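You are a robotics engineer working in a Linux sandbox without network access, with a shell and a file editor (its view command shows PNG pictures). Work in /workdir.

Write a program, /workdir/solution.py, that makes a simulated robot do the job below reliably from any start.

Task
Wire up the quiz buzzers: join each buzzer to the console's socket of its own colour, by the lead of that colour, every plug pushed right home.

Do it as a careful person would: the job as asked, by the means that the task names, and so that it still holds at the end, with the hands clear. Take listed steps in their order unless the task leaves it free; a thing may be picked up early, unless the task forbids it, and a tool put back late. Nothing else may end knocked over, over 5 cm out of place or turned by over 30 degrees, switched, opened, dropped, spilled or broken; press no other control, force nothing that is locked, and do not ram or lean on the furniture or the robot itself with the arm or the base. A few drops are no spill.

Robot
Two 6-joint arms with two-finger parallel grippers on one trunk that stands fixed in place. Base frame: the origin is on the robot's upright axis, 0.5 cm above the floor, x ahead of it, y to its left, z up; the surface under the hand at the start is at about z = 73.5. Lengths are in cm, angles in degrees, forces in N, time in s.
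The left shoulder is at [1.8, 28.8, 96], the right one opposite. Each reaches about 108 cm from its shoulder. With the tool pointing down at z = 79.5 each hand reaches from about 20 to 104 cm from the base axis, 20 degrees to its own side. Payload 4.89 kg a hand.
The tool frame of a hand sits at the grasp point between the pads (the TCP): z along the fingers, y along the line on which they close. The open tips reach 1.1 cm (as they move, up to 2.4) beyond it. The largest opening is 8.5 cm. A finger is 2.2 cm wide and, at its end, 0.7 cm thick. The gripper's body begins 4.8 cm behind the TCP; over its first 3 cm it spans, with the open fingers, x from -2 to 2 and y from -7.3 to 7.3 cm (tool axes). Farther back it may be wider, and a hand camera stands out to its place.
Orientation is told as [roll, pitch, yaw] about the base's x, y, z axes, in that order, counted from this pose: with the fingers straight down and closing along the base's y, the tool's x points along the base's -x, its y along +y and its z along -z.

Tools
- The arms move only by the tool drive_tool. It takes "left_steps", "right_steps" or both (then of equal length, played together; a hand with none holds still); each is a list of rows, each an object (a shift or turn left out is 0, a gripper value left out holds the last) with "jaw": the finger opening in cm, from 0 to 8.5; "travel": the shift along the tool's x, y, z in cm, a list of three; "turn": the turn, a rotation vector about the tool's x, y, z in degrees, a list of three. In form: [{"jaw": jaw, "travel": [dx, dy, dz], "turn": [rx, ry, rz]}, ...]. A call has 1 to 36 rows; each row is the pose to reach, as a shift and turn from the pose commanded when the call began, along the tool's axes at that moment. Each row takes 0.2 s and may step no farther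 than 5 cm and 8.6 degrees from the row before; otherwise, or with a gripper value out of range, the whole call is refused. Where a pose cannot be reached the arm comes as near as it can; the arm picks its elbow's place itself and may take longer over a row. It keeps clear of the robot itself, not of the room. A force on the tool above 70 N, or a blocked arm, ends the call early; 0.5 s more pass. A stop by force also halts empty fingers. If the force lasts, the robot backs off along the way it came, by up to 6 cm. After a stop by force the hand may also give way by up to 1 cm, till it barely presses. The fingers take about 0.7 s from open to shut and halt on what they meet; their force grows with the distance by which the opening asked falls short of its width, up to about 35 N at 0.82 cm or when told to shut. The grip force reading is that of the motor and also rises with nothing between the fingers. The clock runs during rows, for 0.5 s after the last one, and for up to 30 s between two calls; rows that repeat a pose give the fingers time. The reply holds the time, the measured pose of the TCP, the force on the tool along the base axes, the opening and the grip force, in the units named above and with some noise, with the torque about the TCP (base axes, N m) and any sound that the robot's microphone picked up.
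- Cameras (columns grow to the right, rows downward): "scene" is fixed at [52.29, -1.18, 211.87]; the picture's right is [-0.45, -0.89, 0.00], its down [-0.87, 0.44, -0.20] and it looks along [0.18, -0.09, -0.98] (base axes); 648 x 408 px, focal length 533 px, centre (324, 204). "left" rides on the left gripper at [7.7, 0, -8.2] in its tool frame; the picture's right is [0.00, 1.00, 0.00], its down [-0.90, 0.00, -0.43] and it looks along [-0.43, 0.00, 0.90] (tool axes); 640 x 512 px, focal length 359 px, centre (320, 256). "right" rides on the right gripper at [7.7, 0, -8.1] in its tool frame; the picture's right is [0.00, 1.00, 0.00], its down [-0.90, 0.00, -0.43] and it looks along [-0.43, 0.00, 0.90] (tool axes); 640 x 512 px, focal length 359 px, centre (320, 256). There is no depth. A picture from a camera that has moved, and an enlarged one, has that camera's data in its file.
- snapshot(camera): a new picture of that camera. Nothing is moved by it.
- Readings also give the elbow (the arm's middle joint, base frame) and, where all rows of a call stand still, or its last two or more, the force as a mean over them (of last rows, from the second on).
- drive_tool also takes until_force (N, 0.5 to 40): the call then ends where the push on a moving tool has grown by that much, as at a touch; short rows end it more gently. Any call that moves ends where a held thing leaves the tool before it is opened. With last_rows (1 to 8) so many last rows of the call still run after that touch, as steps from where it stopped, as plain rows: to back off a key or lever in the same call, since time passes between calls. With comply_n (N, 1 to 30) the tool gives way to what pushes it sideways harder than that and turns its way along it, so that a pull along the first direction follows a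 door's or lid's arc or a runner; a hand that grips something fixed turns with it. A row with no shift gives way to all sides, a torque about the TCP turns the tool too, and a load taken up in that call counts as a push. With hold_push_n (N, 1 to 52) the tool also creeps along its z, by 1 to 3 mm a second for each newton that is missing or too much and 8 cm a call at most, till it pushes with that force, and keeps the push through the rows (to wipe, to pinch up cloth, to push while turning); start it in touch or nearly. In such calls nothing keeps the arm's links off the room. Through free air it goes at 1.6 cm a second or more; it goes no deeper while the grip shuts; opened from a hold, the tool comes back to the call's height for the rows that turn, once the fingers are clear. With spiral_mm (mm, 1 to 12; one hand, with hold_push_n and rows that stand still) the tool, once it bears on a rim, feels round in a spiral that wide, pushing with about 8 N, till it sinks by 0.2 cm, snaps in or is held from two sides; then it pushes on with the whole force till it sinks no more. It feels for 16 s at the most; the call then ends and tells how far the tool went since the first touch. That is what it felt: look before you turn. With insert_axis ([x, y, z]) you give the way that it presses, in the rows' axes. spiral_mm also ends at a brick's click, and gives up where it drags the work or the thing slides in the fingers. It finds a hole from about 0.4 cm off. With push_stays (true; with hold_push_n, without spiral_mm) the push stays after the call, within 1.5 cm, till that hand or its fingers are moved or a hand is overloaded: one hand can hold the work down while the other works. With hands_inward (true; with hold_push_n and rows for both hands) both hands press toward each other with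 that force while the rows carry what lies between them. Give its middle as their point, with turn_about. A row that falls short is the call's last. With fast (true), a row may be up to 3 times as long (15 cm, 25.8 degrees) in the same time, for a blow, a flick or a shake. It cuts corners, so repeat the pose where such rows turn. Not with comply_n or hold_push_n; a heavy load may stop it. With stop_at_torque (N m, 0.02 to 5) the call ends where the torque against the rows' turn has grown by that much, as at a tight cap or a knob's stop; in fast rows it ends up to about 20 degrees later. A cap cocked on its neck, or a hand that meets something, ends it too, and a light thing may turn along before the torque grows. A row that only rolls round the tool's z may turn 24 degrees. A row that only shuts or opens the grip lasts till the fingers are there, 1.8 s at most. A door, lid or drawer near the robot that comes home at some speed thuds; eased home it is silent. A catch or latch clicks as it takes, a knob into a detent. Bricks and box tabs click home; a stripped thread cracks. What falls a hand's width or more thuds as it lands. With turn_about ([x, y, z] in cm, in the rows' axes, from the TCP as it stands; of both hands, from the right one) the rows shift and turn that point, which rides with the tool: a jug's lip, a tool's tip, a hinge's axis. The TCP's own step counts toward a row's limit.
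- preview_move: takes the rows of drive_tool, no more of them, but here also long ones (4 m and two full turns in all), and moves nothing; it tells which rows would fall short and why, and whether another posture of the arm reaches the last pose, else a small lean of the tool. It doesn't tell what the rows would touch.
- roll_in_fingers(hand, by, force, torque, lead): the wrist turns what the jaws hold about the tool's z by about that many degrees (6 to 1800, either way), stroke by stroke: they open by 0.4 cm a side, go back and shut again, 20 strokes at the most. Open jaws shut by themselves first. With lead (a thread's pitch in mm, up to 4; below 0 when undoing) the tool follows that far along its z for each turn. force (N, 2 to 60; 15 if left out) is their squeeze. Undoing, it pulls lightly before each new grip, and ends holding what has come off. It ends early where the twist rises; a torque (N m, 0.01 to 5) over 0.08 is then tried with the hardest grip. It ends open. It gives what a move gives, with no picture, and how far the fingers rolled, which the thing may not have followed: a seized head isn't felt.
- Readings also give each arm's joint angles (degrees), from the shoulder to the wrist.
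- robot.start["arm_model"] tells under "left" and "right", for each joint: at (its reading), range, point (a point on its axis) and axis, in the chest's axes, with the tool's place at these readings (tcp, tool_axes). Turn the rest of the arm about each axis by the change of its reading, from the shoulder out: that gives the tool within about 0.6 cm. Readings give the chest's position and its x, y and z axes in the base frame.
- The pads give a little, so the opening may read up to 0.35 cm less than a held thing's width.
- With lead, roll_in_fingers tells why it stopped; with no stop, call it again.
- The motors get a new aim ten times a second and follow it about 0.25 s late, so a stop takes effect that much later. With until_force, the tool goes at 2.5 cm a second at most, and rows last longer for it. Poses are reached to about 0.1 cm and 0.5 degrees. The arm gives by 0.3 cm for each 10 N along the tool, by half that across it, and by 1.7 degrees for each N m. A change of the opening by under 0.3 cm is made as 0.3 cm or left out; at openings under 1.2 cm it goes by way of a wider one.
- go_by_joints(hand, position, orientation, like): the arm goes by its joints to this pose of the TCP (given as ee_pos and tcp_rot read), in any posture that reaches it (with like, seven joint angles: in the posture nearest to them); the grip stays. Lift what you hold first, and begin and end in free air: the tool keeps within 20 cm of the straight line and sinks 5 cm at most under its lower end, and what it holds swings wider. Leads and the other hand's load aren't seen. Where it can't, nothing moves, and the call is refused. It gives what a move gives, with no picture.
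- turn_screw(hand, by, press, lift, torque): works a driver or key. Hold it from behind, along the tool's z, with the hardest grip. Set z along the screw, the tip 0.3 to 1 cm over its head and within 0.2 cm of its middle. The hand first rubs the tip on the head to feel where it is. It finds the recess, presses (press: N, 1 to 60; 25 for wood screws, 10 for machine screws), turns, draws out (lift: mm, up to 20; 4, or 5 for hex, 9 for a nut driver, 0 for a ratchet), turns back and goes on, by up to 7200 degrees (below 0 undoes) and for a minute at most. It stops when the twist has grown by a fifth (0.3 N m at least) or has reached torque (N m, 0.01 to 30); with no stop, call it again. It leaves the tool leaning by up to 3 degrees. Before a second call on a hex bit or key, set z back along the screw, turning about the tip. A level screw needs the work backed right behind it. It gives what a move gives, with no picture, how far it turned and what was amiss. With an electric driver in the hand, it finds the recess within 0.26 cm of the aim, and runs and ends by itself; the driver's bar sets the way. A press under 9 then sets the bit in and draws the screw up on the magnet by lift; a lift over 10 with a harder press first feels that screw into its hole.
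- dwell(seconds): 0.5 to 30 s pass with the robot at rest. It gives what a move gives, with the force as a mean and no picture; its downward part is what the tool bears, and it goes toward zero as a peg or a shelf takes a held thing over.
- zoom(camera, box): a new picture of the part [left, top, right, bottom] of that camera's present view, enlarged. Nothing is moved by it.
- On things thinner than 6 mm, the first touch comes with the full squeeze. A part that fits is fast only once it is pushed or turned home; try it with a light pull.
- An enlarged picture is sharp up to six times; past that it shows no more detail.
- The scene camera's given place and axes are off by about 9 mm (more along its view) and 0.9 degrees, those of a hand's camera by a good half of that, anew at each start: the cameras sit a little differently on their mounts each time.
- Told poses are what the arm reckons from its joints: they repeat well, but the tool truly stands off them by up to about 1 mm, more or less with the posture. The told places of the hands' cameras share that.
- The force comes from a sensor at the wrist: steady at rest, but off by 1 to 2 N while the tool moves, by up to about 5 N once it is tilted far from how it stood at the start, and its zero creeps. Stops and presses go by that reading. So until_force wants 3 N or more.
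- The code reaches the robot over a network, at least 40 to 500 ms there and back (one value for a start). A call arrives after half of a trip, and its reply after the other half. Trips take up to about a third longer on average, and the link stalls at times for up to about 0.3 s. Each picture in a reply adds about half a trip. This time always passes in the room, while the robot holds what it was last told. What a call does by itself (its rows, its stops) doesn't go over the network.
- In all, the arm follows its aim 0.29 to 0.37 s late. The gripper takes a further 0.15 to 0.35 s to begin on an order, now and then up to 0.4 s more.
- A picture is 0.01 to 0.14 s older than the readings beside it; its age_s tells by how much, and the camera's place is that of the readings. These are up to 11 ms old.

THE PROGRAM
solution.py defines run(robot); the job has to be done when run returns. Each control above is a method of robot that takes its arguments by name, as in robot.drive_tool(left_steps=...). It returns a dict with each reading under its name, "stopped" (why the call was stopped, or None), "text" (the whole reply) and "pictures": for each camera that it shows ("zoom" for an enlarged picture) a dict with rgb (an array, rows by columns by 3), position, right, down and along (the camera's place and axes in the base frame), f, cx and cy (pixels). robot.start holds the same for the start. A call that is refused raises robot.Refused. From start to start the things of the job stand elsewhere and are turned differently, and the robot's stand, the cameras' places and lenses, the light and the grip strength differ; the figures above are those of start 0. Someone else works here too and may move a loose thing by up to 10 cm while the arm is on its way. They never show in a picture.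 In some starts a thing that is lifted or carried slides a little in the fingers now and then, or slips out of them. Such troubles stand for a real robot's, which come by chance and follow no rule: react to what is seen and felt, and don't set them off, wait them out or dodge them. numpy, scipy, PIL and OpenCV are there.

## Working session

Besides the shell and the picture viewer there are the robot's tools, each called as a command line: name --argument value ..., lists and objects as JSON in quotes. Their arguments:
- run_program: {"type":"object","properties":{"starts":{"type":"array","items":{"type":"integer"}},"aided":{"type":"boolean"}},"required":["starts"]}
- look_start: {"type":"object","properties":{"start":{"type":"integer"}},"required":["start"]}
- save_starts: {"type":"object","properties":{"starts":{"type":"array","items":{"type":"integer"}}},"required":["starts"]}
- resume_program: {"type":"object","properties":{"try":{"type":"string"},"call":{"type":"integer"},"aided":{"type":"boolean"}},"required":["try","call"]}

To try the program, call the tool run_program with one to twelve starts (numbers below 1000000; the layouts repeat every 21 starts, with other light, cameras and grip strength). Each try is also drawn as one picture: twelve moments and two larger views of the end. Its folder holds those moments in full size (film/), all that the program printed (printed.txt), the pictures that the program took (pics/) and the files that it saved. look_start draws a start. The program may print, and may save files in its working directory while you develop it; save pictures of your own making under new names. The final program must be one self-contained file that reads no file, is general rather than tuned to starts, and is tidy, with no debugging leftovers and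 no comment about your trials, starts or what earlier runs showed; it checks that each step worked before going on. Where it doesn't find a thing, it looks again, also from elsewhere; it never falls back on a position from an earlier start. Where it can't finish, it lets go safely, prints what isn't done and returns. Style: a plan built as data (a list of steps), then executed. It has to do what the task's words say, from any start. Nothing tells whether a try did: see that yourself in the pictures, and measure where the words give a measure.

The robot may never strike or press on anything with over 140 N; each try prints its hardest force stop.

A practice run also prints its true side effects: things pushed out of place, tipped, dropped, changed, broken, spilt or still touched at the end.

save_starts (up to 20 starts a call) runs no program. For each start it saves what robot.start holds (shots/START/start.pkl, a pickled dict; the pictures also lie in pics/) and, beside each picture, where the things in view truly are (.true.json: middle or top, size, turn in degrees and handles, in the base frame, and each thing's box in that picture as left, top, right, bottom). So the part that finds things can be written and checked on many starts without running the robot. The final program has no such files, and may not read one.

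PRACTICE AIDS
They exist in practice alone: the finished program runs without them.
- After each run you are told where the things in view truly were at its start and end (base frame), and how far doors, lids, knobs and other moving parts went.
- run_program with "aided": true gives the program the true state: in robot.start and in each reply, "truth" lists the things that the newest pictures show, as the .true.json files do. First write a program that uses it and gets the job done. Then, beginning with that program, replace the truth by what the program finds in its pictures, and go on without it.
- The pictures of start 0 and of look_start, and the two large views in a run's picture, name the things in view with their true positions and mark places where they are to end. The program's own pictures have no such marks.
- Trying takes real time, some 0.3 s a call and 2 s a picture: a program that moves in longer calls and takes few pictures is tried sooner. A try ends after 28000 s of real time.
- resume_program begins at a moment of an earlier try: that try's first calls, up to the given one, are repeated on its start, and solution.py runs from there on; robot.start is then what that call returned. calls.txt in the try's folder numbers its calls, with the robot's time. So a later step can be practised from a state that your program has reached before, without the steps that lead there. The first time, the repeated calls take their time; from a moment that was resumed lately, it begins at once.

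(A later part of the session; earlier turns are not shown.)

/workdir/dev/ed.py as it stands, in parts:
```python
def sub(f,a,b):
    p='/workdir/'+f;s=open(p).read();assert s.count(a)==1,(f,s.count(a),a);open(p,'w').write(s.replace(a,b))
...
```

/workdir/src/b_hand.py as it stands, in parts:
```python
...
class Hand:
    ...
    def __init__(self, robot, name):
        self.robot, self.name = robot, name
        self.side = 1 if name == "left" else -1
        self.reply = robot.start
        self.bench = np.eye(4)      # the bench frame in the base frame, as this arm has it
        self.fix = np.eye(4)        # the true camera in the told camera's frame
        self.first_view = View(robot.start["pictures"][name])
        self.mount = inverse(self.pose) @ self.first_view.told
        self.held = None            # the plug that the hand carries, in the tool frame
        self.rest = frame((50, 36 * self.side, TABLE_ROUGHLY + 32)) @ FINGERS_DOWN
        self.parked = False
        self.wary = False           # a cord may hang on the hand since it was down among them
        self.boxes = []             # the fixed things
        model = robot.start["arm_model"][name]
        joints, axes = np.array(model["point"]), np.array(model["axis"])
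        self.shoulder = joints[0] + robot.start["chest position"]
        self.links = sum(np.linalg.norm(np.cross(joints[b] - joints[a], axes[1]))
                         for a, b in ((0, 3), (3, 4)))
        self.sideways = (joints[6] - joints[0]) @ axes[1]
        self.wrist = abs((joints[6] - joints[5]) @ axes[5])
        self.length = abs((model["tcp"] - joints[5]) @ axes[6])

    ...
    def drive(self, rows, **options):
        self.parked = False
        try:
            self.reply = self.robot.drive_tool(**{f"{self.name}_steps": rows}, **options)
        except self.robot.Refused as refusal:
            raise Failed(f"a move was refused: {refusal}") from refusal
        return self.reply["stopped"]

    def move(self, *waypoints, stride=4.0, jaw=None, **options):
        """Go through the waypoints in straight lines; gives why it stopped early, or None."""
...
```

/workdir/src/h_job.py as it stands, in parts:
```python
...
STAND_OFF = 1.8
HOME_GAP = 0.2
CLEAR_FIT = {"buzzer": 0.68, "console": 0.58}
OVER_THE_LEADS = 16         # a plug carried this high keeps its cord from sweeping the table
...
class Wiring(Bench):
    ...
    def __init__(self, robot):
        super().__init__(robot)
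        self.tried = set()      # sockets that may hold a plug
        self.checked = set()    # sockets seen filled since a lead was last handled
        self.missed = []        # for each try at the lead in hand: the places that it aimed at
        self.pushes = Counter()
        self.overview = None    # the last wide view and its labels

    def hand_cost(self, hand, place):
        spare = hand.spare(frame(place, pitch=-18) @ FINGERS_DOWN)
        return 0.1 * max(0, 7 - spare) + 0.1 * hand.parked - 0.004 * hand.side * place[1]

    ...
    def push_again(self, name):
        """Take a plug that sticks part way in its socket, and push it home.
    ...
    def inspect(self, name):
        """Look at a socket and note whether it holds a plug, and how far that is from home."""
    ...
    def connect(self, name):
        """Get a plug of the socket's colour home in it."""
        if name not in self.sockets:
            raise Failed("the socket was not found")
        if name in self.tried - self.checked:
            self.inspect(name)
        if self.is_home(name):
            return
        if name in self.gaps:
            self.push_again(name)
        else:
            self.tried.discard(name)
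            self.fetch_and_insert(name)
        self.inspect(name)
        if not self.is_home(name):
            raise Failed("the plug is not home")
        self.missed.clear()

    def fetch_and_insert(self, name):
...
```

```bash
cd /workdir && cat src/c_sockets.py src/d_plugs.py
```

```text
# ---------------------------------------------------------------- finding the sockets

HUES = {"red": (-22, 22), "yellow": (26, 68), "green": (85, 175), "blue": (195, 252),
        "purple": (256, 332)}
STRONG_CHANNEL = {"red": 0, "yellow": 0, "white": 0, "green": 1, "blue": 2, "purple": 2}
Mark = namedtuple("Mark", "colour view pixel")


def hue_saturation_value(rgb):
    hsv = cv2.cvtColor(np.float32(rgb).reshape(-1, 1, 3) / 255, cv2.COLOR_RGB2HSV)
    hue, saturation, value = np.moveaxis(hsv.reshape(np.shape(rgb)), -1, 0)
    return (hue + 22) % 360 - 22, saturation, value


def colour_name(rgb):
    hue, saturation, value = hue_saturation_value(rgb)
    if value > 0.42 and saturation < (0.22 if 190 < hue < 330 else 0.4):
        return "white"
    for name, (low, high) in HUES.items():
        if low <= hue < high and value > 0.14 and saturation > (0.6 if high < 80 else 0.3):
            return name
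    return None


def socket_marks(view):
    """Dark spots in an evenly coloured face: they may be sockets."""
    marks = []
    for channel, level in itertools.product(range(3), (0.55, 0.75)):
        plane = view.smooth[..., channel]
        filled = cv2.morphologyEx(plane, cv2.MORPH_CLOSE, np.ones((19, 19), np.uint8))
        dark = (plane < level * filled) & (filled - plane > 10)
        count, spots, stats, middles = cv2.connectedComponentsWithStats(dark.astype(np.uint8))
        for index in range(1, count):
            x, y, width, height, area = stats[index]
            rim = 3 + int(0.4 * np.sqrt(area))
            room = min(x, y, plane.shape[1] - x - width, plane.shape[0] - y - height)
            if not 4 <= area <= 1200 or area < 0.4 * width * height or room < rim:
                continue
            window = np.s_[y - rim:y + height + rim, x - rim:x + width + rim]
            away = cv2.distanceTransform((spots[window] != index).astype(np.uint8), cv2.DIST_L2, 3)
            ring = view.smooth[window][(away > rim / 2) & (away <= rim)]
            face = np.median(ring, axis=0)
            colour, pixel = colour_name(face), middles[index]
            if (STRONG_CHANNEL.get(colour) == channel and view.rays(pixel)[2] < -0.2
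                    and np.percentile(np.abs(ring - face).max(axis=1), 90) < 0.22 * face.max()
                    and all(np.linalg.norm(mark.pixel - pixel) > 4 for mark in marks)):
                size = max(width, height) / view.scale(view.on_plane(pixel, SOCKET_HEIGHT))
                if 0.3 < size < 1.3:
                    marks.append(Mark(colour, view, pixel))
    return marks


def mark_place(mark):
    return mark.view.on_plane(mark.pixel, SOCKET_HEIGHT)


def hole_middle(view, colour, guess):
    """The middle of the socket's hole in the upright face through guess, or None."""
    ys, zs = np.meshgrid(*2 * [np.linspace(-0.7, 0.7, 71)])
    offsets, radii = np.stack([0 * ys, ys, zs], axis=-1), np.hypot(ys, zs)
    middle = np.array(guess, float)
    for _ in range(5):
        patch = view.sample(view.smooth, middle + offsets)[..., STRONG_CHANNEL[colour]]
        face = np.median(patch[(radii > 0.5) & (radii < 0.7)])
        hole = np.median(patch[radii < 0.18])
        if hole > 0.85 * face - 1:
            return None
        weights = np.clip(2 * (face - patch) / (face - hole) - 0.5, 0, 1) * (radii < 0.55)
        middle += np.tensordot(weights, offsets, 2) / weights.sum()
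    return middle if 0.24 < 0.02 * np.sqrt(weights.sum() / np.pi) < 0.44 else None


def console_row(marks):
    """The best row of evenly spaced sockets: its frame, and its colours from right to left."""
    places = np.array([mark_place(mark) for mark in marks])
    best_score, best = 2.0, (None, [])
    for a, b in itertools.permutations(range(len(marks)), 2):
        span = places[b] - places[a]
        gaps = np.linalg.norm(span) / CONSOLE_PITCH
        if not 1.8 < gaps < 5.3 or abs(gaps - round(gaps)) > 0.25 or unit(span)[1] < 0.3:
            continue
        row = {}
        for slot in range(6):
            misses = np.linalg.norm(places - places[a] - span * slot / round(gaps), axis=1)
            nearest = int(misses.argmin())
            if misses[nearest] < 1.2:
                row.setdefault(marks[nearest].colour, (1 - misses[nearest] / 2, places[nearest]))
        score = sum(weight for weight, _ in row.values())
        if score > best_score:
            middle = np.mean([place for _, place in row.values()], axis=0) * (1, 1, 0)
            best_score, best = score, (frame(middle, yaw=heading(span) - 90), list(row))
    return best


def rough_sockets(marks, order):
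    """The sockets' places: the console's from its row, the buzzers' where marks crowd."""
    sockets = {("console", colour): np.array([0, (slot - 2.5) * CONSOLE_PITCH, SOCKET_HEIGHT])
               for slot, colour in enumerate(order)}
    for colour in COLOURS:
        places = np.array([mark_place(mark) for mark in marks if mark.colour == colour])
        places = np.array([place for place in places if abs(place[1]) > 17 and place[0] < 10])
        if len(places) >= 3:
            gaps = np.linalg.norm(places[:, None] - places, axis=2)
            support = np.exp(-(gaps / 1.5) ** 2).sum(axis=1)
            sockets["buzzer", colour] = places[gaps[support.argmax()] < 2].mean(axis=0)
    return sockets


def calibrate(hand, marks, order):
    """Fit the camera's seat, the bench frame and the buzzers' places to the marks.

    Gives the sockets that several views agree on.
    """
    found = {}
    for tolerance in (2.5, 0.6):
        sockets = rough_sockets(marks, order)
        names, guesses = list(sockets), np.array(list(sockets.values()))
        seen = []
        for mark, (index, name) in itertools.product(marks, enumerate(names)):
            place = mark_place(mark)
            if mark.colour == name[1] and np.linalg.norm(place - guesses[index]) < tolerance:
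                hole = hole_middle(mark.view, mark.colour, place)
                if hole is not None:
                    seen.append((index, mark.view.told, mark.view.project(hole)))
        if len(seen) < 15:
            return {}
        which, told, pixels = map(np.array, zip(*seen))
        lens = marks[0].view

        def unpack(x):
            places = guesses.copy()
            places[6:, :2] += x[10:].reshape(-1, 2)
            return frame(x[:3], *x[3:6]), hand.bench @ frame(x[6:9], yaw=x[9]), places

        def misses(x):
            fix, bench, places = unpack(x)
            to_camera = inverse(told @ fix) @ bench
            local = np.einsum("nij,nj->ni", to_camera[:, :3, :3], places[which]) + to_camera[:, :3, 3]
            return lens.centre + lens.focal * local[:, :2] / local[:, 2:] - pixels

        x = np.zeros(2 * len(names) - 2)
        for loss in ("soft_l1", "cauchy"):
            x = least_squares(lambda x: np.r_[misses(x).ravel(), 0.2 * x[:6], 0.01 * x[6:]],
                              x, loss=loss, f_scale=0.5).x
        agreed = np.bincount(which[np.linalg.norm(misses(x), axis=1) < 1.2], minlength=len(names))
        hand.fix, hand.bench, places = unpack(x)
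        for mark in marks:
            hand.place(mark.view)
        found = {name: place for name, place, count in zip(names, places, agreed) if count >= 3}
    return found


# ---------------------------------------------------------------- finding the plugs

TABLE, BLACK, METAL, HIDDEN = range(len(COLOURS), len(COLOURS) + 4)
Plug = namedtuple("Plug", "colour pose score")


def outline_mask(view, shapes):
    """Where these convex shapes, each given by its corners, lie in the picture."""
    mask = np.zeros(view.rgb.shape[:2], np.uint8)
    for points in shapes:
        pixels = np.clip(view.project(points), -20000, 20000).round().astype(np.int32)
        cv2.fillConvexPoly(mask, cv2.convexHull(pixels), 1)
    return mask > 0


def painted_over(view, hole):
    """The view without this hole, whose bright rim is easily taken for the tip of a pin."""
    rim = [hole + 0.47 * frame(roll=angle)[:3, 1] for angle in range(0, 360, 15)]
    view = copy.copy(view)
    view.smooth = smoothed(cv2.inpaint(view.rgb, np.uint8(outline_mask(view, [rim])), 3, cv2.INPAINT_NS))
    return view


def bridged(mask, gap):
    return cv2.morphologyEx(np.uint8(mask), cv2.MORPH_CLOSE, np.ones((gap, gap))) > 0


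def tint_of(image):
    """How much redder and bluer than green each pixel is."""
    return np.log((image[..., ::2] + 8) / (image[..., 1:2] + 8))


def bare_table(image, hidden):
    """The picture as it would be with nothing on the table, shadows and glare included."""
    small, shown = image[::4, ::4], ~hidden[::4, ::4]
    hue, saturation, value = hue_saturation_value(small)
    wood = shown & (hue < 70) & (saturation > 0.28)
    usual = np.median(tint_of(small)[wood if wood.mean() > 0.05 else shown], axis=0)
    for _ in range(8):
        plain = shown & (np.abs(tint_of(small) - usual) < (0.12, 0.25)).all(axis=2)
        sums = np.dstack([small, np.ones_like(value)]) * plain[..., None]
        sums = cv2.GaussianBlur(sums, (0, 0), 5) + 0.002 * sums.mean(axis=(0, 1)) + 1e-9
        table = sums[..., :3] / sums[..., 3:]
        usual = np.where(table[..., :1] > 225, tint_of(table), usual)
    return cv2.resize(table, hidden.shape[::-1])


def label_pixels(view, hidden):
    """For each pixel: the number of a lead's colour, or TABLE, BLACK, METAL or HIDDEN."""
    image = cv2.GaussianBlur(view.smooth, (0, 0), 0.6)
    hue, saturation, value = hue_saturation_value(image)
    table = bare_table(image, hidden)
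    brighter = image > np.minimum((table + 2) * (0, 1.25, 1.45) - 2, table / 2 + 130)
    redder, bluer = np.moveaxis(tint_of(image) - tint_of(table), 2, 0)
    yellower = np.log((np.maximum(image[..., 1] - image[..., 2], 0) + 15)
                      / (np.maximum(table[..., 1] - table[..., 2], 0) + 15))
    tests = {"red": (redder > 0.36) & (saturation > 0.6),
             "yellow": (yellower - np.clip(bluer, -0.3, 0) - np.clip(redder, -0.1, 0) > 0.42)
             & (saturation > 0.6),
             "green": (saturation > 0.33) & (value > 0.1),
             "blue": (saturation > 0.38) & (value > 0.14),
             "purple": (saturation > 0.33) & (value > 0.14) & (bluer > 0.3),
             "white": (saturation < 0.42) & brighter.all(axis=2)}
    labels = np.full(value.shape, TABLE, np.uint8)
    labels[(redder < -0.13) | (bluer > 0.35)] = METAL
    labels[image[..., 0] < table[..., 0] * np.where(labels == METAL, 0.45, 0.42)] = BLACK
    for colour, test in tests.items():
        low, high = HUES.get(colour, (-360, 360))
        labels[test & (hue >= low) & (hue < high)] = COLOURS.index(colour)
    glint = (value > 0.5) & ((labels >= TABLE) | (labels == COLOURS.index("white")))
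    for lead, colour in enumerate(COLOURS):
        labels[glint & bridged(labels == lead, 5)] = lead
        if colour in HUES:
            tinted = (hue >= HUES[colour][0]) & (hue < HUES[colour][1]) & (labels == METAL)
            labels[glint & tinted & bridged(labels == lead, 11)] = lead
    labels[hidden] = HIDDEN
    return labels


def plug_points(states, eye, marks):
    """Points of plugs with these states (x, y, z, pitch, yaw), as seen from the eye.

    Each mark is a distance along the plug, across it, and from its axis toward the eye.
    """
    pitch, yaw = np.radians(states[:, 3]), np.radians(states[:, 4])
    along = np.stack([np.cos(pitch) * np.cos(yaw), np.cos(pitch) * np.sin(yaw), -np.sin(pitch)], 1)
    across = unit(np.cross(eye - states[:, :3], along))
    return states[:, None, :3] + marks @ np.stack([along, across, np.cross(along, across)], 1)


def state_of(pose):
    return np.r_[pose[:3, 3], -np.degrees(np.arcsin(pose[2, 0])), heading(pose[:3, 0])]


def pose_of(state):
    return frame(state[:3], pitch=state[3], yaw=state[4])


def surface(alongs, acrosses, radius=0.0):
    return np.array([(s, t, np.sqrt(max(radius ** 2 - t ** 2, 0))) for s in alongs for t in acrosses])


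# For a plug's barrel, the strips beside it, its sleeve, its pin and its cord: their marks, and
# what the plug's own colour, another lead's colour, TABLE, BLACK, METAL and HIDDEN count for there.
PLUG_PARTS = (
    (surface(np.linspace(-1.4, 1.4, 8), (-0.52, -0.2, 0.2, 0.52), BARREL_RADIUS),
     (0.55, 0.2, -0.2, -0.2, -0.1, 0.2)),
    (surface(np.linspace(-1.4, 1.4, 6), (-0.95, 0.95)), (-0.3, 0, 0, 0, 0, -0.05)),
    (surface((-2.4, -2.1, -1.8), (-0.17, 0, 0.17), 0.33), (-0.1, 0.08, -0.1, 0.25, 0.1, 0.08)),
    (surface(np.linspace(2.1, 4.1, 6), (-0.14, 0.14), PIN_RADIUS), (-0.2, 0.05, -0.1, 0.1, 0.1, 0.04)),
    (surface(np.linspace(-3.8, -2.9, 4), (0,), CORD_RADIUS), (0.1, 0.03, -0.05, -0.05, -0.05, 0.03)),
)


def likeness(view, labels, colour, states, parts=PLUG_PARTS):
    """How much the picture looks like a plug of this colour in each state; 1 at best."""
    total = 0
    for marks, (own, other, *rest) in parts:
        worth = np.array([own if name == colour else other for name in COLOURS] + rest)
        seen = view.sample(labels, plug_points(states, view.eye, marks), HIDDEN)
        total = total + worth[seen].mean(axis=1)
    return total


def plug_outline():
    """Marks on a plug's outline, right half then left half, and the way out of the plug at each."""
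    radii = ([(s, 0.69) for s in np.linspace(-1.4, 1.4, 9)]
             + [(s, 0.28 + 0.14 * (s - SLEEVE_END)) for s in np.linspace(-2.5, -1.7, 6)]
             + [(s, PIN_RADIUS) for s in np.linspace(2.7, 4.0, 5)])
    marks = [((s, radius, 0), (0, 1, 0)) for s, radius in radii]
    for angle in np.radians(np.linspace(7, 60, 5)):
        across, up = np.sin(angle), np.cos(angle)
        for s, radius in ((SLEEVE_END, CORD_RADIUS), (-BARREL_HALF, 0.42), (1.55, 0.66), (4.3, 0.24)):
            marks.append(((s, radius * across, radius * up), (up, 0.7 * across, 0)))
    return np.vstack([np.multiply(marks, (1, -1, 1)), marks]).transpose(1, 0, 2)


OUTLINE, OUTWARD = plug_outline()


def sharpness(view, states, gap):
    """How well both halves of the plug's outline lie on edges of the picture; 1 at best."""
    inside, outside = (
        np.sqrt(view.sample(view.smooth, plug_points(states, view.eye, OUTLINE + side * gap * OUTWARD)))
        for side in (-1, 1))
    step = np.linalg.norm(inside - outside, axis=2)
    right, left = np.split(step / (step + 1.2), 2, axis=1)
    return (2 * right * left / (right + left + 1e-6)).mean(axis=1)


def climb(score, state, spread, rounds=6, count=200):
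    """The best state near this one, by a random search that narrows round by round."""
    random = np.random.default_rng(0)
    shape = np.diag(np.square(spread, dtype=float))
    for _ in range(rounds):
        states = random.multivariate_normal(state, shape, count)
        states[0] = state
        scores = score(states)
        best = states[np.argsort(-scores)[:count // 10]]
        state, shape = best[0], 0.1 * shape + np.cov(best.T)
    return state, scores.max()


def thick_places(view, mask):
    """Places in those parts of the mask that are too thick to be a cord."""
    depth = cv2.distanceTransform(np.uint8(mask), cv2.DIST_L2, 3)
    rows, columns = np.nonzero(depth > 1)
    places = view.on_plane(np.stack([columns, rows], axis=1), BARREL_RADIUS)
    inside = ((places > WORK_AREA[0]) & (places < WORK_AREA[1])).all(axis=1)
    places = places[inside & (depth[rows, columns] > 0.4 * view.scale(places))]
    places = np.unique(np.round(places / 0.35), axis=0) * 0.35
    return places[::len(places) // 240 + 1]


def plug_guesses(view, labels, colour):
    """What looks like a plug of this colour that lies on the table."""
    places = thick_places(view, bridged(labels == COLOURS.index(colour), 9))
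    if not len(places):
        return
    ways = np.array([(*frame(yaw=yaw)[:3, 0] * ahead, 0, yaw)
                     for yaw in range(-180, 180, 8) for ahead in (-0.6, 0, 0.6)])
    states = (np.pad(places, ((0, 0), (0, 2)))[:, None] + ways).reshape(-1, 5)
    like = functools.partial(likeness, view, labels, colour)
    scores = like(states)
    for _ in range(6):
        if scores.max() < 0.4:
            break
        seed = states[scores.argmax()]
        scores[np.linalg.norm(transform(inverse(pose_of(seed)), states[:, :3]) / (2, 1, 1), axis=1) < 1] = 0
        state, score = climb(like, seed, (0.15, 0.15, 0, 0, 4), 3)
        state, _ = climb(lambda s: sharpness(view, s, 0.1) + 0.5 * like(s), state, (0.08, 0.08, 0, 0, 2), 4)
        if score > 0.55 and like(state[None], PLUG_PARTS[:1])[0] > 0.3:
            yield Plug(colour, pose_of(state), score)


def find_plugs(view, labels):
    """The plugs that lie on the table in this view, the clearest first."""
    guesses = [plug for colour in COLOURS for plug in plug_guesses(view, labels, colour)]
    plugs = []
    for plug in sorted(guesses, key=lambda plug: -plug.score):
        if all(apart(plug.pose, other.pose) > 1.1 for other in plugs):
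            plugs.append(plug)
    return plugs


def trace_cord(view, labels, colour, plug, length):
    """Poses a cm apart along the cord behind this plug, with x toward it, as far as it is seen."""
    worth = np.array([1 if name == colour else -0.2 for name in COLOURS] + [-1.2, -0.6, -0.6, -0.4])
    turns = np.arange(-36, 37, 4)
    steps = np.array([frame(yaw=turn) @ frame((-1, 0, 0)) for turn in turns])
    probes = grid((0, 0.33, 0.67), (-0.12, 0, 0.12))
    start = view.on_plane(view.project(transform(plug, (SLEEVE_END, 0, 0))), CORD_RADIUS)
    paths, scores = frame(start, yaw=heading(plug[:3, 0]))[None, None], np.zeros(1)
    best_path, best_score = paths[0], 0
    for _ in range(length):
        ends = (paths[:, -1:] @ steps).reshape(-1, 4, 4)
        seen = view.sample(labels, probes @ ends[:, :3, :3].transpose(0, 2, 1) + ends[:, None, :3, 3], HIDDEN)
        scores = (scores[:, None] - (turns / 50) ** 2).ravel() + worth[seen].mean(axis=1)
        kept = np.argsort(-scores)[:150]
        paths, scores = np.concatenate([paths[kept // len(turns)], ends[kept, None]], axis=1), scores[kept]
        if scores[0] < best_score - 3:
            break
        if scores[0] > best_score:
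            best_path, best_score = paths[0], scores[0]
    places = best_path[:, :3, 3]
    return [frame((ahead + 2 * place + after) / 4, yaw=heading(ahead - after))
            for ahead, place, after in zip(places, places[1:], places[2:])]


def refit(views, pose, spread):
    """The plug pose near this one that fits the edges in the views best, and how well it does."""
    views, state = [view.within(pose) for view in views], np.zeros(5)
    for gap, share, doubt in ((0.15, 1.0, 0.008), (0.04, 0.35, 0.003)):
        def fit(states):
            return np.mean([sharpness(view, states, max(gap, 1.5 / view.scale(np.zeros(3))))
                            for view in views], axis=0)

        state, _ = climb(lambda s: fit(s) - doubt * np.square(s / spread).sum(axis=1),
                         state, np.multiply(spread, share), 7, 300)
    return pose @ pose_of(state), fit(state[None])[0]


def triangulate(top_view, side_view, pose):
    """The pose of a plug that seems to lie here in the top view, though it may rest on cords."""
    guesses = [shifted(pose, top_view.on_plane(top_view.project(pose[:3, 3]), height) - pose[:3, 3])
               @ frame(pitch=pitch)
               for height, pitch in [(BARREL_RADIUS, 0), *itertools.product((1.5, 2.3, 3.1, 4, 5), (0, 18))]]
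    return best_fit([top_view, side_view], guesses, (0.25, 0.15, 0.25, 5, 2))[0]


def best_fit(views, guesses, spread):
    """Like refit, from several guesses, of which the first is the likeliest."""
    fits = [refit(views, pose, spread) for pose in guesses]
    return max(fits, key=lambda result: result[1] + 0.04 * (result is fits[0]))


def fit_in_fingers(views, held):
    """The pose in the tool frame of a plug that sat so before, but may have slid or turned."""
    guesses = ([held @ frame(pitch=pitch) for pitch in (0, -24, -12, 12, 24, 36)]
               + [held @ frame(slid) for slid in ((-0.8, 0, 0), (0.8, 0, 0), (0, 0, 0.5), (0, 0, -0.5))])
    return best_fit([view.within(view.tool) for view in views], guesses, (0.4, 0.08, 0.25, 3.5, 1.2))


def plug_gap(view, labels, colour, socket):
    """How far the plug in this socket is from home; None if there is none."""
    states = np.array([(*(socket - (SEATED + gap, 0, 0)), 0, 0) for gap in np.arange(-0.2, 2.6, 0.1)])
    scores = likeness(view, labels, colour, states, PLUG_PARTS[::2])
    if scores.max() < 0.6:
        return None
    best = states[np.argmax(scores + sharpness(view, states, 0.12))]
    pose, fit = refit([view], pose_of(best), (0.3, 0.1, 0.02, 0.3, 1))
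    return socket[0] - SEATED - pose[0, 3] if fit > 0.3 else None
```

```bash
cd /workdir && cat src/e_room.py src/f_survey.py src/g_grasp.py; cat dev/mk.sh dev/wrap.py dev/ed.py dev/st2.py dev/log.sh
```

```text
# ---------------------------------------------------------------- keeping clear

def finger_sections(opening):
    """A finger and its links, from the tip back: half their depth, inner and outer y, and z."""
    half = opening / 2
    tip = np.sqrt(5.75 ** 2 - (half - 0.57) ** 2) - 3.3
    outline = ((FINGER_HALF_WIDTH, FINGER_THICKNESS, 0), (1.1, 0.8, 0.55), (1.1, 1.2, 0.65),
               (1.1, 1.45, 1.1), (1.1, 1.45, 3.5), (1.5, 1.8, 3.9), (1.5, 2.8, 4.55),
               (1.5, 3.05, 4.9), (2.0, 3.8, 6.4), (2.0, max(6.4 - half, 3.1), 9.3))
    return np.array([(depth, half, half + outer, tip - back) for depth, outer, back in outline])


def finger_parts(opening):
    """The corners of the fingers' convex parts, in the tool frame."""
    sections = finger_sections(opening)
    return [np.vstack([grid((-depth, depth), (side * inner, side * outer), (z,))
                       for depth, inner, outer, z in pair])
            for pair in zip(sections, sections[1:]) for side in (-1, 1)]


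@functools.cache
def gripper_points(opening):
    """Points all over the gripper and its camera, in the tool frame."""
    sections = finger_sections(opening)
    fingers = [grid(np.linspace(-depth, depth, 3), side * np.linspace(inner, outer, 4), (z,))
               for low, high in zip(sections, sections[1:]) for side in (-1, 1)
               for depth, inner, outer, z in np.linspace(low, high, int(low[3] - high[3]) + 1, False)]
    return np.vstack(fingers + [grid((-2, 2), np.linspace(-6.4, 6.4, 9), (-6.9,)),
                                grid((-3.8, 0, 3.8), (-3.8, 0, 3.8), (-9.5,)),
                                grid((6, 8, 10), (-1.8, 0, 1.8), (-7.4,))])


PLUG_POINTS = np.vstack([grid((-3.5, SLEEVE_END, 2.5, 3.5, PIN_TIP), (-0.3, 0.3), (-0.3,)),
                         grid((-BARREL_HALF, 0, BARREL_HALF), (-0.6, 0.6), (-0.6, 0.6))])


def fixed_boxes(sockets):
    """The console, and each buzzer with its dome and its bracket."""
    boxes = [((0, -15, 0), (10, 15, 8.2))]
    for (kind, _), (x, y, _) in sockets.items():
        if kind == "buzzer":
            boxes += [((x, y - 3, 0), (x + 6, y + 3, 5)),
                      ((x + 0.5, y - 2.5, 5), (x + 5.5, y + 2.5, 6.6)),
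                      ((x + 1.1, y - 1.9, 6), (x + 4.9, y + 1.9, 7.7)),
                      ((x + 6, y - 2.6, 0), (x + 8.2, y + 2.6, 0.5))]
    return boxes


def seated_box(socket, gap):
    return socket + (SLEEVE_END - SEATED - gap, -0.7, -0.7), socket + (0, 0.7, 0.7)


def clearance(points, boxes):
    """The least distance from the points to the boxes; below zero inside one."""
    low, high = np.array(boxes, float).transpose(1, 0, 2)
    near = (np.maximum(low - points.max(axis=0), points.min(axis=0) - high) < 5).all(axis=1)
    outside = np.maximum(low[near] - points[:, None], points[:, None] - high[near])
    distances = np.linalg.norm(np.maximum(outside, 0), axis=2) + np.minimum(outside.max(axis=2), 0)
    return distances.min(initial=5)


def room_for(tool, opening, boxes):
    return clearance(transform(tool, gripper_points(opening)), boxes)


def way_round(start, end, sockets):
    """The corners of a short way over the table that leads round the console and the buzzers."""
    boxes = [box for box in fixed_boxes(sockets) if box[1][2] > 1]
    start, end = (np.r_[place[:2], 0] for place in (start, end))
    gates = grid((-0.5, -15.5), (-19, 19))
    wanted = min(2.5, clearance(np.array([start, end]), boxes)) - 0.1

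    def cost(way):
        points = np.vstack([np.linspace(a, b, 30) for a, b in zip(way, way[1:])])
        length = np.linalg.norm(np.diff(way, axis=0), axis=1).sum()
        return length + 50 * max(0, wanted - clearance(points, boxes))

    return min((np.array([start, *via, end]) for count in range(3)
                for via in itertools.permutations(gates, count)), key=cost)


# ---------------------------------------------------------------- the bench

class Bench:
    """The two hands and what is known of the things before them."""

    def __init__(self, robot):
        self.hands = [Hand(robot, "left"), Hand(robot, "right")]
        self.ready = []         # hands whose camera is calibrated
        self.sockets = {}       # (kind, colour) -> middle of the hole
        self.gaps = {}          # for each socket with a plug in it: how far that is from home

    def is_home(self, name):
        return self.gaps.get(name, np.inf) < HOME_GAP

    def use(self, hand):
        for other in self.hands:
            if other is not hand:
                other.park()
        return hand

    def obstacles(self):
        seated = [seated_box(self.sockets[name], gap) for name, gap in self.gaps.items()]
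        return fixed_boxes(self.sockets) + seated

    def labels(self, view, boxes):
        """The view's labels, with the fingers and these boxes counted as hiding the table."""
        fingers = [transform(view.tool, part) for part in finger_parts(view.opening)]
        hidden = outline_mask(view, fingers + [corners(box) for box in boxes])
        return label_pixels(view, cv2.dilate(hidden.astype(np.uint8), np.ones((5, 5))) > 0)

    def view_from(self, hand, *viewpoint, **angles):
        self.use(hand).travel(hand.viewpoint(*viewpoint, **angles), jaw=JAW_OPEN)
        return hand.look()

    def find_console(self):
        """Set the bench frame roughly; gives the console's colours from right to left."""
        for hand in self.hands:
            hand.bench = frame((0, 0, TABLE_ROUGHLY))
        views = [hand.place(hand.first_view) for hand in self.hands]
        bearings = itertools.cycle((-10, 20, -40, 45, 5, -25))
        for attempt in range(10):
            row, order = console_row([mark for view in views for mark in socket_marks(view)])
            if row is None:
                bench = frame(yaw=next(bearings)) @ frame((85, 0, TABLE_ROUGHLY))
            else:
                bench = self.hands[0].bench @ row
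            for hand in self.hands:
                hand.bench = bench
            if len(order) == len(COLOURS) and attempt > 0:
                return order
            hand = max(self.hands, key=lambda hand: hand.spare(FINGERS_DOWN))
            views = [self.view_from(hand, (0, 0, SOCKET_HEIGHT), (29, 25, 33)[attempt % 3] if order else 42,
                                    yaw=(0, 15, 0, -15)[attempt % 4], tilt=20, above=6)]
        raise Failed("the console was not found")

    def survey(self):
        """Find all twelve sockets, and calibrate both hands' cameras on them."""
        order = self.find_console()
        for hand in sorted(self.hands, key=lambda hand: hand.parked):
            side, marks = hand.side, []
            # Where to look (x, y), from how far, and the view's yaw, tilt and aim.
            rounds = ((((0, 0), 25, -35, 12, 0), ((0, 0), 24, 20, 33, 24), ((-5, 18), 34, 0, 25, 16),
                       ((-8, 30), 27, 25, 22, 5), ((-8, 30), 26, -25, 20, 10)),
                      (((-8, 32), 25, 0, 28, 12), ((-8, 26), 30, -10, 30, 5), ((0, 4), 24, -15, 22, 8)),
                      (((-8, 42), 30, 0, 25, 10), ((-14, 32), 28, 12, 30, 5), ((-2, 32), 30, -12, 25, 15)))
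            for looks in rounds:
                for (x, y), distance, yaw, tilt, above in looks:
                    marks += socket_marks(self.view_from(hand, (x, side * y, SOCKET_HEIGHT), distance,
                                                         yaw=side * yaw, tilt=tilt, above=above))
                found = calibrate(hand, marks, order)
                buzzers = [name for name in found if name[0] == "buzzer" and side * found[name][1] > 0]
                if len(buzzers) >= 3 and len(found) >= 8:
                    break
            if len(found) >= 5:
                self.ready.append(hand)
                self.sockets.update({name: found[name] for name in found
                                     if name[0] == "console" or name in buzzers})
        if not self.ready:
            raise Failed("the sockets could not be measured")
        for hand in self.hands:
            hand.boxes = fixed_boxes(self.sockets)


# ---------------------------------------------------------------- choosing a grasp

# A plug, or a piece of cord so far behind the middle of its barrel, with x toward the pin.
Target = namedtuple("Target", "pose behind cost")
# A way to take a target: where along it, the radius that it has there, and how the hand stands.
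# Only a firm one will do to push the plug home; the others bring it out into the open.
Style = namedtuple("Style", "firm along radius aside jaw tilt roll turn cost")
Grasp = namedtuple("Grasp", "hand target style place cost")
UNSEEN_COST = 6             # of a cord whose plug is not in view
WRONG_END_COST = 9

PLUG_STYLES = [
    Style(True, along, BARREL_RADIUS, 0, jaw, tilt, roll, 0,
          0.5 * abs(along + 0.3) + 0.04 * abs(tilt - 18) + 0.1 * abs(roll) + 2.2 - jaw)
    for along, tilt, roll, jaw in itertools.product(
        (-0.3, 0.15, -0.7), (18, 24, 12, 30), (0, -7, 7), (2.2, 1.9))
] + [
    Style(False, along, BARREL_RADIUS, 0, 1.9, tilt, roll, turn,
          4 + 0.4 * abs(along + 0.3) + 0.03 * abs(tilt - 10) + 0.1 * abs(roll) + turn / 360)
    for along, tilt, roll, turn in itertools.product(
        (-0.3, -1.0, -1.6, 0.5, 1.3), (10, 0, 20, 30, -10), (0, -8, 8, -14, 14), (0, 180))
] + [
    Style(False, along, radius, aside, 1.4, tilt, 0, turn, 5 + abs(aside) + 0.05 * tilt + turn / 360)
    for (along, radius), aside, tilt, turn in itertools.product(
        ((3.0, PIN_RADIUS), (-3.0, 0.37)), (0, -0.25, 0.25), (0, 10), (0, 180))
]
CORD_STYLES = [
    Style(False, 0, CORD_RADIUS, aside, jaw, tilt, 0, turn, 6.2 + 0.08 * tilt + abs(aside) - jaw)
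    for (jaw, aside), tilt, turn in itertools.product(
        ((1.7, 0), (1.25, 0), (1.25, -0.3), (1.25, 0.3)), (0, 8, 16), (0, 180))
]


def tool_angles(tool):
    return Rotation.from_matrix((tool @ FINGERS_DOWN)[:3, :3]).as_euler("xyz", degrees=True)


def fingertips(tool):
    return transform(tool, (0, 0, FINGER_TIP))


def grip_pose(target, style):
    """The tool pose with the fingertips as far round the target as the table lets them go."""
    lean = np.radians(style.tilt)
    depth = FINGER_TIP + (FINGER_HALF_WIDTH * abs(np.sin(lean)) - 0.9) / np.cos(lean)
    tool = (target.pose @ frame((style.along, style.aside, 0), roll=style.roll)
            @ frame(pitch=-style.tilt, yaw=style.turn) @ FINGERS_DOWN @ frame((0, 0, -depth)))
    extent = np.array([FINGER_HALF_WIDTH, style.jaw / 2 + FINGER_THICKNESS, FINGER_TIP])
    lowest = transform(tool, corners((-extent, extent)))[:, 2].min()
    floor = -0.12 if target.behind else 0.08
    return tool @ frame((0, 0, max(0, floor - lowest) / tool[2, 2]))


def in_hand(tool, plug):
    """The plug's pose in the tool frame once the pads have centred it."""
    relative = inverse(tool) @ plug
    along = unit(relative[:3, 0] * (1, 0, 1))
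    across = np.array([0, -np.sign(along[0]), 0])
    held = frame(relative[:3, 3] * (1, 0, 1))
    held[:3, :3] = np.stack([along, across, np.cross(along, across)], axis=1)
    return held


def bite(held):
    """The length of barrel that lies between the pads."""
    axis = transform(held, grid(np.linspace(-BARREL_HALF, BARREL_HALF, 64), (0,)))
    return 2 * BARREL_HALF * np.mean((abs(axis[:, 0]) < FINGER_HALF_WIDTH) & (axis[:, 2] < FINGER_TIP - 0.1))


def before(socket, held, gap):
    """The tool pose that has the tip of the held plug's pin so far before the socket."""
    return frame(socket - (PIN_TIP + gap, 0, 0)) @ inverse(held)


def setting_down(spot, held):
    """The tool pose that has the held lead just over this spot, with the hand fairly upright."""
    roll, pitch, yaw = tool_angles(spot @ inverse(held))
    tool = frame(roll=roll, pitch=np.clip(pitch, -35, 20), yaw=yaw) @ FINGERS_DOWN
    lowest = transform(tool, np.vstack([gripper_points(2.2), transform(held, PLUG_POINTS)]))[:, 2].min()
    return shifted(tool, np.r_[(spot - tool @ held)[:2, 3], 0.7 - lowest])


def can_plug(hand, held, socket):
    tool = before(socket, held, SEATED - PIN_TIP)
    _, pitch, yaw = tool_angles(tool)
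    return abs(yaw) < 10 and -38 < pitch < -9 and hand.reaches(tool)


def can_take(hand, target, style, socket, boxes):
    tool = grip_pose(target, style)
    held = in_hand(tool, target.pose)
    if style.radius == BARREL_RADIUS and bite(held) < (1.1 if style.firm else 0.35):
        return False
    return (abs(tool_angles(tool)[2]) < WRIST_TURN and hand.reaches(tool)
            and (not style.firm or can_plug(hand, held, socket))
            and room_for(tool, style.jaw, boxes) > 0.25)


def clutter(view, labels, points, colour=None, own=1.0):
    """The share of these points at which something lies on the table."""
    worth = np.array([own if name == colour else 1 for name in COLOURS] + [0, 0.5, 0.25, 0.1])
    return worth[view.sample(labels, points, HIDDEN)].mean()


def crowding(view, labels, plugs, colour, target, along, radius, aside, jaw):
    """The cost of what lies between and under the fingers, and of what lies across the target."""
    def patch(half_length, sideways):
        return transform(target.pose, grid(along + np.linspace(-half_length, half_length, 11), sideways))

    outer, cost = jaw / 2 + FINGER_THICKNESS, 0
    for side in (-1, 1):
        swept = np.linspace(side * (radius + 0.25), aside + side * (outer + 0.1), 5)
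        cost += 11 * clutter(view, labels, patch(1.25, swept))
        cost += 2.5 * clutter(view, labels, patch(0.8, aside + side * (outer + np.array([0.35, 0.7]))))
    across = view.sample(labels, patch(1.25, np.linspace(-0.5, 0.5, 4) * radius), HIDDEN)
    cost += 15 * np.mean((across < TABLE) & (across != COLOURS.index(colour)))
    axis = grid(np.linspace(SLEEVE_END + 0.4, PIN_TIP - 0.2, 17), (0,))
    margin = np.where(abs(axis[:, 0]) < BARREL_HALF, 0.5, 0.2)
    for plug in plugs:
        if apart(plug.pose, target.pose) > 0.5:
            x, y, _ = np.abs(transform(inverse(target.pose) @ plug.pose, axis) - (along, aside, 0)).T
            cost += 8 * np.any((x < FINGER_HALF_WIDTH + 0.2) & (y < outer + margin))
    return cost


def pin_covered(view, labels, plug, boxes):
    """Whether a cord lies across the plug's pin, or something stands over it."""
    strips = [transform(plug, grid(np.linspace(2, PIN_TIP, 14), (side * 0.55, side * 0.8))) for side in (-1, 1)]
    crossed = all(np.sum(view.sample(labels, strip, HIDDEN) < TABLE) > 1 for strip in strips)
    return crossed or clearance(np.vstack(strips) + (0, 0, 2.5), boxes) < 0


def find_targets(view, labels, plugs, colour, seated, outward):
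    """The loose plugs of this colour and the pieces of cord by which they can be drawn.

    Of two loose plugs the one that lies farther outward comes first, or the cord would loop.
    """
    plugs = [plug for plug in plugs if plug.colour == colour][:2 - len(seated)]
    targets = []
    for plug in plugs:
        cost = WRONG_END_COST * any(outward * (other.pose[1, 3] - plug.pose[1, 3]) > 0.8 for other in plugs)
        targets.append(Target(plug.pose, 0, cost + 6 * max(0, 0.85 - plug.score)))
        for length, pose in enumerate(trace_cord(view, labels, colour, plug.pose, 16)[1:], 2):
            targets.append(Target(pose, length - SLEEVE_END, cost + 0.5 + 0.2 * length))
    for socket in [] if plugs else seated:
        cord = trace_cord(view, labels, colour, frame(socket - (SEATED, 0, 0)), CORD_LENGTH - 2)
        for length, pose in enumerate(cord[17:], 18):
            behind = CORD_LENGTH - length - SLEEVE_END
            targets.append(Target(pose @ frame(yaw=180), behind, UNSEEN_COST + 0.1 * behind))
    return targets


cd /workdir; cat src/*.py $@ dev/wrap.py > solution.py; python3 -c "import ast;ast.parse(open('solution.py').read())"; python3 -m pyflakes solution.py 2>/dev/null | head


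# ---- development wrapper
import pickle as _pk, time as _tm
np.set_printoptions(precision=2,suppress=True,linewidth=200)
class _Logged:
    def __init__(s,robot):
        s._r=robot;s.start=robot.start;s.Refused=robot.Refused;s.n=0;s.t0=_tm.time();s.t=0;s.truth=None
    def __getattr__(s,k):
        f=getattr(s._r,k)
        def call(**kw):
            r=f(**kw);s.n+=1;s.t=r.get('time_s',s.t)
            if r.get('pictures'): s.truth=r.get('truth')
            return r
        return call
def _extra(r): return [l for l in r['text'].split('\n') if not l.startswith(('left_','right_','left joints','right joints','chest','time','stopped in'))]
_print=print
def note(*a):
    with open('log.txt','a') as f: _print('[%d %.0f/%.0f]'%(_R.n,_R.t,_tm.time()-_R.t0),*a,file=f)
def print(*a): note('!!!',*a);_print(_R.n,*a)
_look,_drive=Hand.look,Hand.drive
def _l(s,closely_at=None):
    import sys
    v=_look(s,closely_at);fr=sys._getframe(1);tag=fr.f_code.co_name+'<'+fr.f_back.f_code.co_name
    d={k:x for k,x in v.__dict__.items() if k not in('smooth','rgb')}
    d.update(png=cv2.imencode('.png',v.rgb)[1],hand=s.name,bench=s.bench,n=_R.n,tag=tag,truth=_R.truth,sockets=dict(_B[0].sockets),filled=dict(_B[0].gaps))
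    with open('views.pkl','ab') as f: _pk.dump(d,f)
    note('   look',tag);return v
def _d(s,rows,**o):
    r=_drive(s,rows,**o);p=s.pose
    note('   ',s.name[0],len(rows),{k[:5]:v for k,v in o.items() if k!='insert_axis'} or '',p[:3,3],Rotation.from_matrix((p@FINGERS_DOWN)[:3,:3]).as_euler('xyz',degrees=True).round(1),'F',s.force.round(1),'w',s.opening,(r or '')[:170].replace('the force on the tool changed by as much as was asked; the commanded pose now lies on the row\'s line, as far along as the tool got','FORCE'),*_extra(s.reply))
    return r
Hand.look,Hand.drive=_l,_d
_B=[];_init=Bench.__init__
def _i(s,r): _B.append(s);_init(s,r)
Bench.__init__=_i
def _spy(owner,name,show):
    f=owner[name] if isinstance(owner,dict) else getattr(owner,name)
    def g(*a,**k):
        r=f(*a,**k);note('  ',name,*show(r,*a));return r
    if isinstance(owner,dict): owner[name]=g
    else: setattr(owner,name,g)
_spy(Wiring,'best_grasp',lambda r,s,n,*a:(n,None) if r is None else (n,r.hand.name,state_of(r.target.pose),'behind %.1f tc %.1f'%r.target[1:],r.style[:8],'cost %.1f'%r.cost))
_spy(Wiring,'aim',lambda r,s,h,n:(n,r-s.sockets[n],state_of(h.pose@h.held),'bite %.2f'%bite(h.held)))
_spy(globals(),'plug_gap',lambda r,v,l,c,s:(c,s,r))
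_spy(globals(),'best_fit',lambda r,v,p,s:(state_of(inverse(p[0])@r[0]),'%.2f'%r[1]))
_conn=Wiring.connect
def connect(s,n): note('=== connect',n);_conn(s,n)
Wiring.connect=connect
_sa=Wiring.set_aside
def set_aside(s,n): note('=== aside',n);_sa(s,n)
Wiring.set_aside=set_aside
_run=run
def run(robot):
    global _R
    _R=_Logged(robot);_run(_R);note('end')
def sub(f,a,b):
    p='/workdir/'+f;s=open(p).read();assert s.count(a)==1,(f,s.count(a),a);open(p,'w').write(s.replace(a,b))
def span(f,a,z,b):
    p='/workdir/'+f;s=open(p).read();assert s.count(a)==1,(f,s.count(a),a);i=s.index(a);j=s.index(z,i) if z else len(s);open(p,'w').write(s[:i]+b+s[j:])
import re,sys,glob,numpy as np
A=[];B=[]
for f in sorted(glob.glob('/workdir/runs/%s_start*/log.txt'%sys.argv[1])):
    snap=set();cur=None;n=0
    for l in open(f):
        if '=== connect' in l: cur=l.split('connect')[1].strip()
        if 'heard' in l:
            h=l.split('heard:')[1].strip()
            if 'snap' in h: snap.add(cur);n+=1
            if h!='snap': print(f.split('/')[3],cur,l[:8],h)
        if 'plug_gap' in l:
            g=l.split()[-1]
            if g=='None':
                if cur in snap: print('None though snapped',f.split('/')[3],l[:6],cur)
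            else: (A if cur in snap else B).append(float(g))
    if n!=12 or len(snap)!=12: print(f,n,len(snap))
print('snapped',len(A),np.percentile(A,[0,1,50,99,100]).round(2));print('not',np.sort(B).round(2))
#!/bin/bash
# log.sh RUN from to
f=/workdir/runs/$1/log.txt; [ -f $f ] || f=/workdir/runs/$1/printed.txt
awk -v a=$2 -v b=$3 '/^\[/{n=substr($1,2)+0} n>=a&&n<=b' $f | grep -v -E "refit" | sed -E -e 's/^\[([0-9]+) [0-9]+\/[0-9]+\] +/\1 /' -e 's/ +/ /g' -e 's/\[ /[/g' -e 's/stops so far.*//' -e 's/; the commanded pose is now the measured one//' -e 's/\((left|right) hand\)//' -e 's/it sank and bears again, or is held from two sides/SANK/' -e 's/the (left|right) tool went since the first touch/went/' -e "s/'//g" -e 's/view_from<//' -e 's/<fetch_and_insert//'| cut -c1-${4:-230}
```

```bash
cd /workdir/dev && python3 - <<'E'
from ed import *
sub('src/b_hand.py','''        self.boxes = []             # the fixed things
''','''        self.heard_snap = False
        self.boxes = []             # the fixed things
''')
sub('src/b_hand.py','''from refusal
        return self.reply["stopped"]
''','''from refusal
        self.heard_snap |= "snap" in self.reply["text"].partition("heard:")[2]
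        return self.reply["stopped"]
''')
sub('src/f_survey.py','''
    def is_home(self, name):
        return self.gaps.get(name, np.inf) < HOME_GAP
''','')
sub('src/h_job.py','''HOME_GAP = 0.2
''','''HOME_GAP = 0.25
''')
sub('src/h_job.py','''        self.missed = []        # for each''','''        self.snapped = set()    # sockets in which a plug was heard to snap home
        self.missed = []        # for each''')
sub('src/h_job.py','''    def hand_cost(self''','''    def is_home(self, name):
        """Whether the plug snapped and is seen home, or else shows no gap after hard pushes."""
        gap = self.gaps.get(name, np.inf)
        if name in self.snapped:
            return gap < HOME_GAP
        return gap < HOME_GAP / 2 and self.pushes[name] >= 2

    def hand_cost(self''')
sub('src/h_job.py','''        if name in self.gaps:
            self.push_again(name)
        else:
            self.tried.discard(name)
            self.fetch_and_insert(name)
        self.inspect(name)
''','''        for hand in self.hands:
            hand.heard_snap = False
        if name in self.gaps:
            self.push_again(name)
        else:
            self.tried -= {name} - self.snapped
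            self.fetch_and_insert(name)
        if any(hand.heard_snap for hand in self.hands):
            self.snapped.add(name)
        self.inspect(name)
''')
E
grep -h "heard" /workdir/runs/01[24]_start*/log.txt | sed -E 's/.*(heard:.*)/\1/' | sort | uniq -c; cat seq.py; cat t8.py | head -40; ls /workdir/runs | tail -30; du -sh /workdir/runs; df -h /workdir | tail -1
```

```text
    252 heard: snap
      9 heard: thud
from views import *
# seq.py run:lo-hi ...
ims=[];tags=[]
for a in sys.argv[1:]:
    r,_,rg=a.partition(':');lo,hi=map(int,(rg or '0-9999').split('-'))
    V=views(r,lambda d:lo<=d['n']<=hi and ('choose' in d['tag'] or 'overview' in d['tag']) and d['camera'][2,3]>35)
    ims+=[v.rgb[:360] for v in V.values()];tags+=['%s:%d'%(r[9:],n) for n in V]
print(len(ims))
mont(ims[:30],'/workdir/out/a.png',5,(384,216),tags)
from views import *
# t8.py runs...: plug finding against the truth in the choose views
import multiprocessing as mp
def one(run):
    V=views(run,lambda d:'choose' in d['tag'] and d['truth']);out=[];tot=0
    for n,v in V.items():
        b=bench_of(v);L=b.labels(v,b.obstacles())
        A=find_plugs(v,L)
        for c in COLOURS:
            P=[p for p in A if p.colour==c];T=[]
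            for t in v.truth:
                if t['name']==c+' jack plug': T.append(transform(inverse(v.bench),t['centre']))
            mid=[transform(p.pose,(0.9,0,0)) for p in P]
            for t in T:
                px=v.project(t);m=3.6*v.scale(t)
                if t[2]<2.6 and m<px[0]<640-m and m<px[1]<512-m and (v.sample(L,t+grid((-2,0,2),(-2,0,2)),HIDDEN)!=HIDDEN).all():
                    tot+=1
                    if not any(np.linalg.norm((q-t)[:2])<0.9 for q in mid): out.append((run,n,'miss',c,px))
            for p,q in zip(P,mid):
                if not any(np.linalg.norm((q-t)[:2])<0.9 for t in T) and len(T)==2: out.append((run,n,'false%.2f'%p.score,c,v.project(q)))
    ims=[]
    for _,n,k,c,px in out:
        v=V[n];b=bench_of(v);L=b.labels(v,b.obstacles());x,y=np.clip(px.astype(int)-80,0,(480,352))
        ims.append(np.hstack([v.rgb[y:y+160,x:x+160],PAL[L][y:y+160,x:x+160]]))
    return tot,out,ims
if __name__=='__main__':
    R=mp.Pool(2).map(one,sys.argv[1:]);out=sum((r[1] for r in R),[]);ims=sum((r[2] for r in R),[])
    print(sum(r[0] for r in R),Counter(o[2][:4] for o in out))
    k=max(1,-(-len(ims)//36))
    mont(ims[::k],'/workdir/out/a.png',6,(320,160),['%s:%d %s %s'%(o[0][1:3]+o[0][8:],o[1],o[2],o[3]) for o in out[::k]])
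011_start3
011_start4
011_start5
011_start6
011_start7
012_start113
012_start114
012_start115
012_start116
012_start117
012_start118
012_start119
012_start120
012_start121
012_start122
012_start123
012_start124
013_start114
013_start117
013_start120
013_start6
014_start125
014_start126
014_start127
014_start128
014_start129
014_start130
014_start131
014_start132
014_start133
4.5G	/workdir/runs
/dev/vda        252G  6.5G   75G   8% /
```

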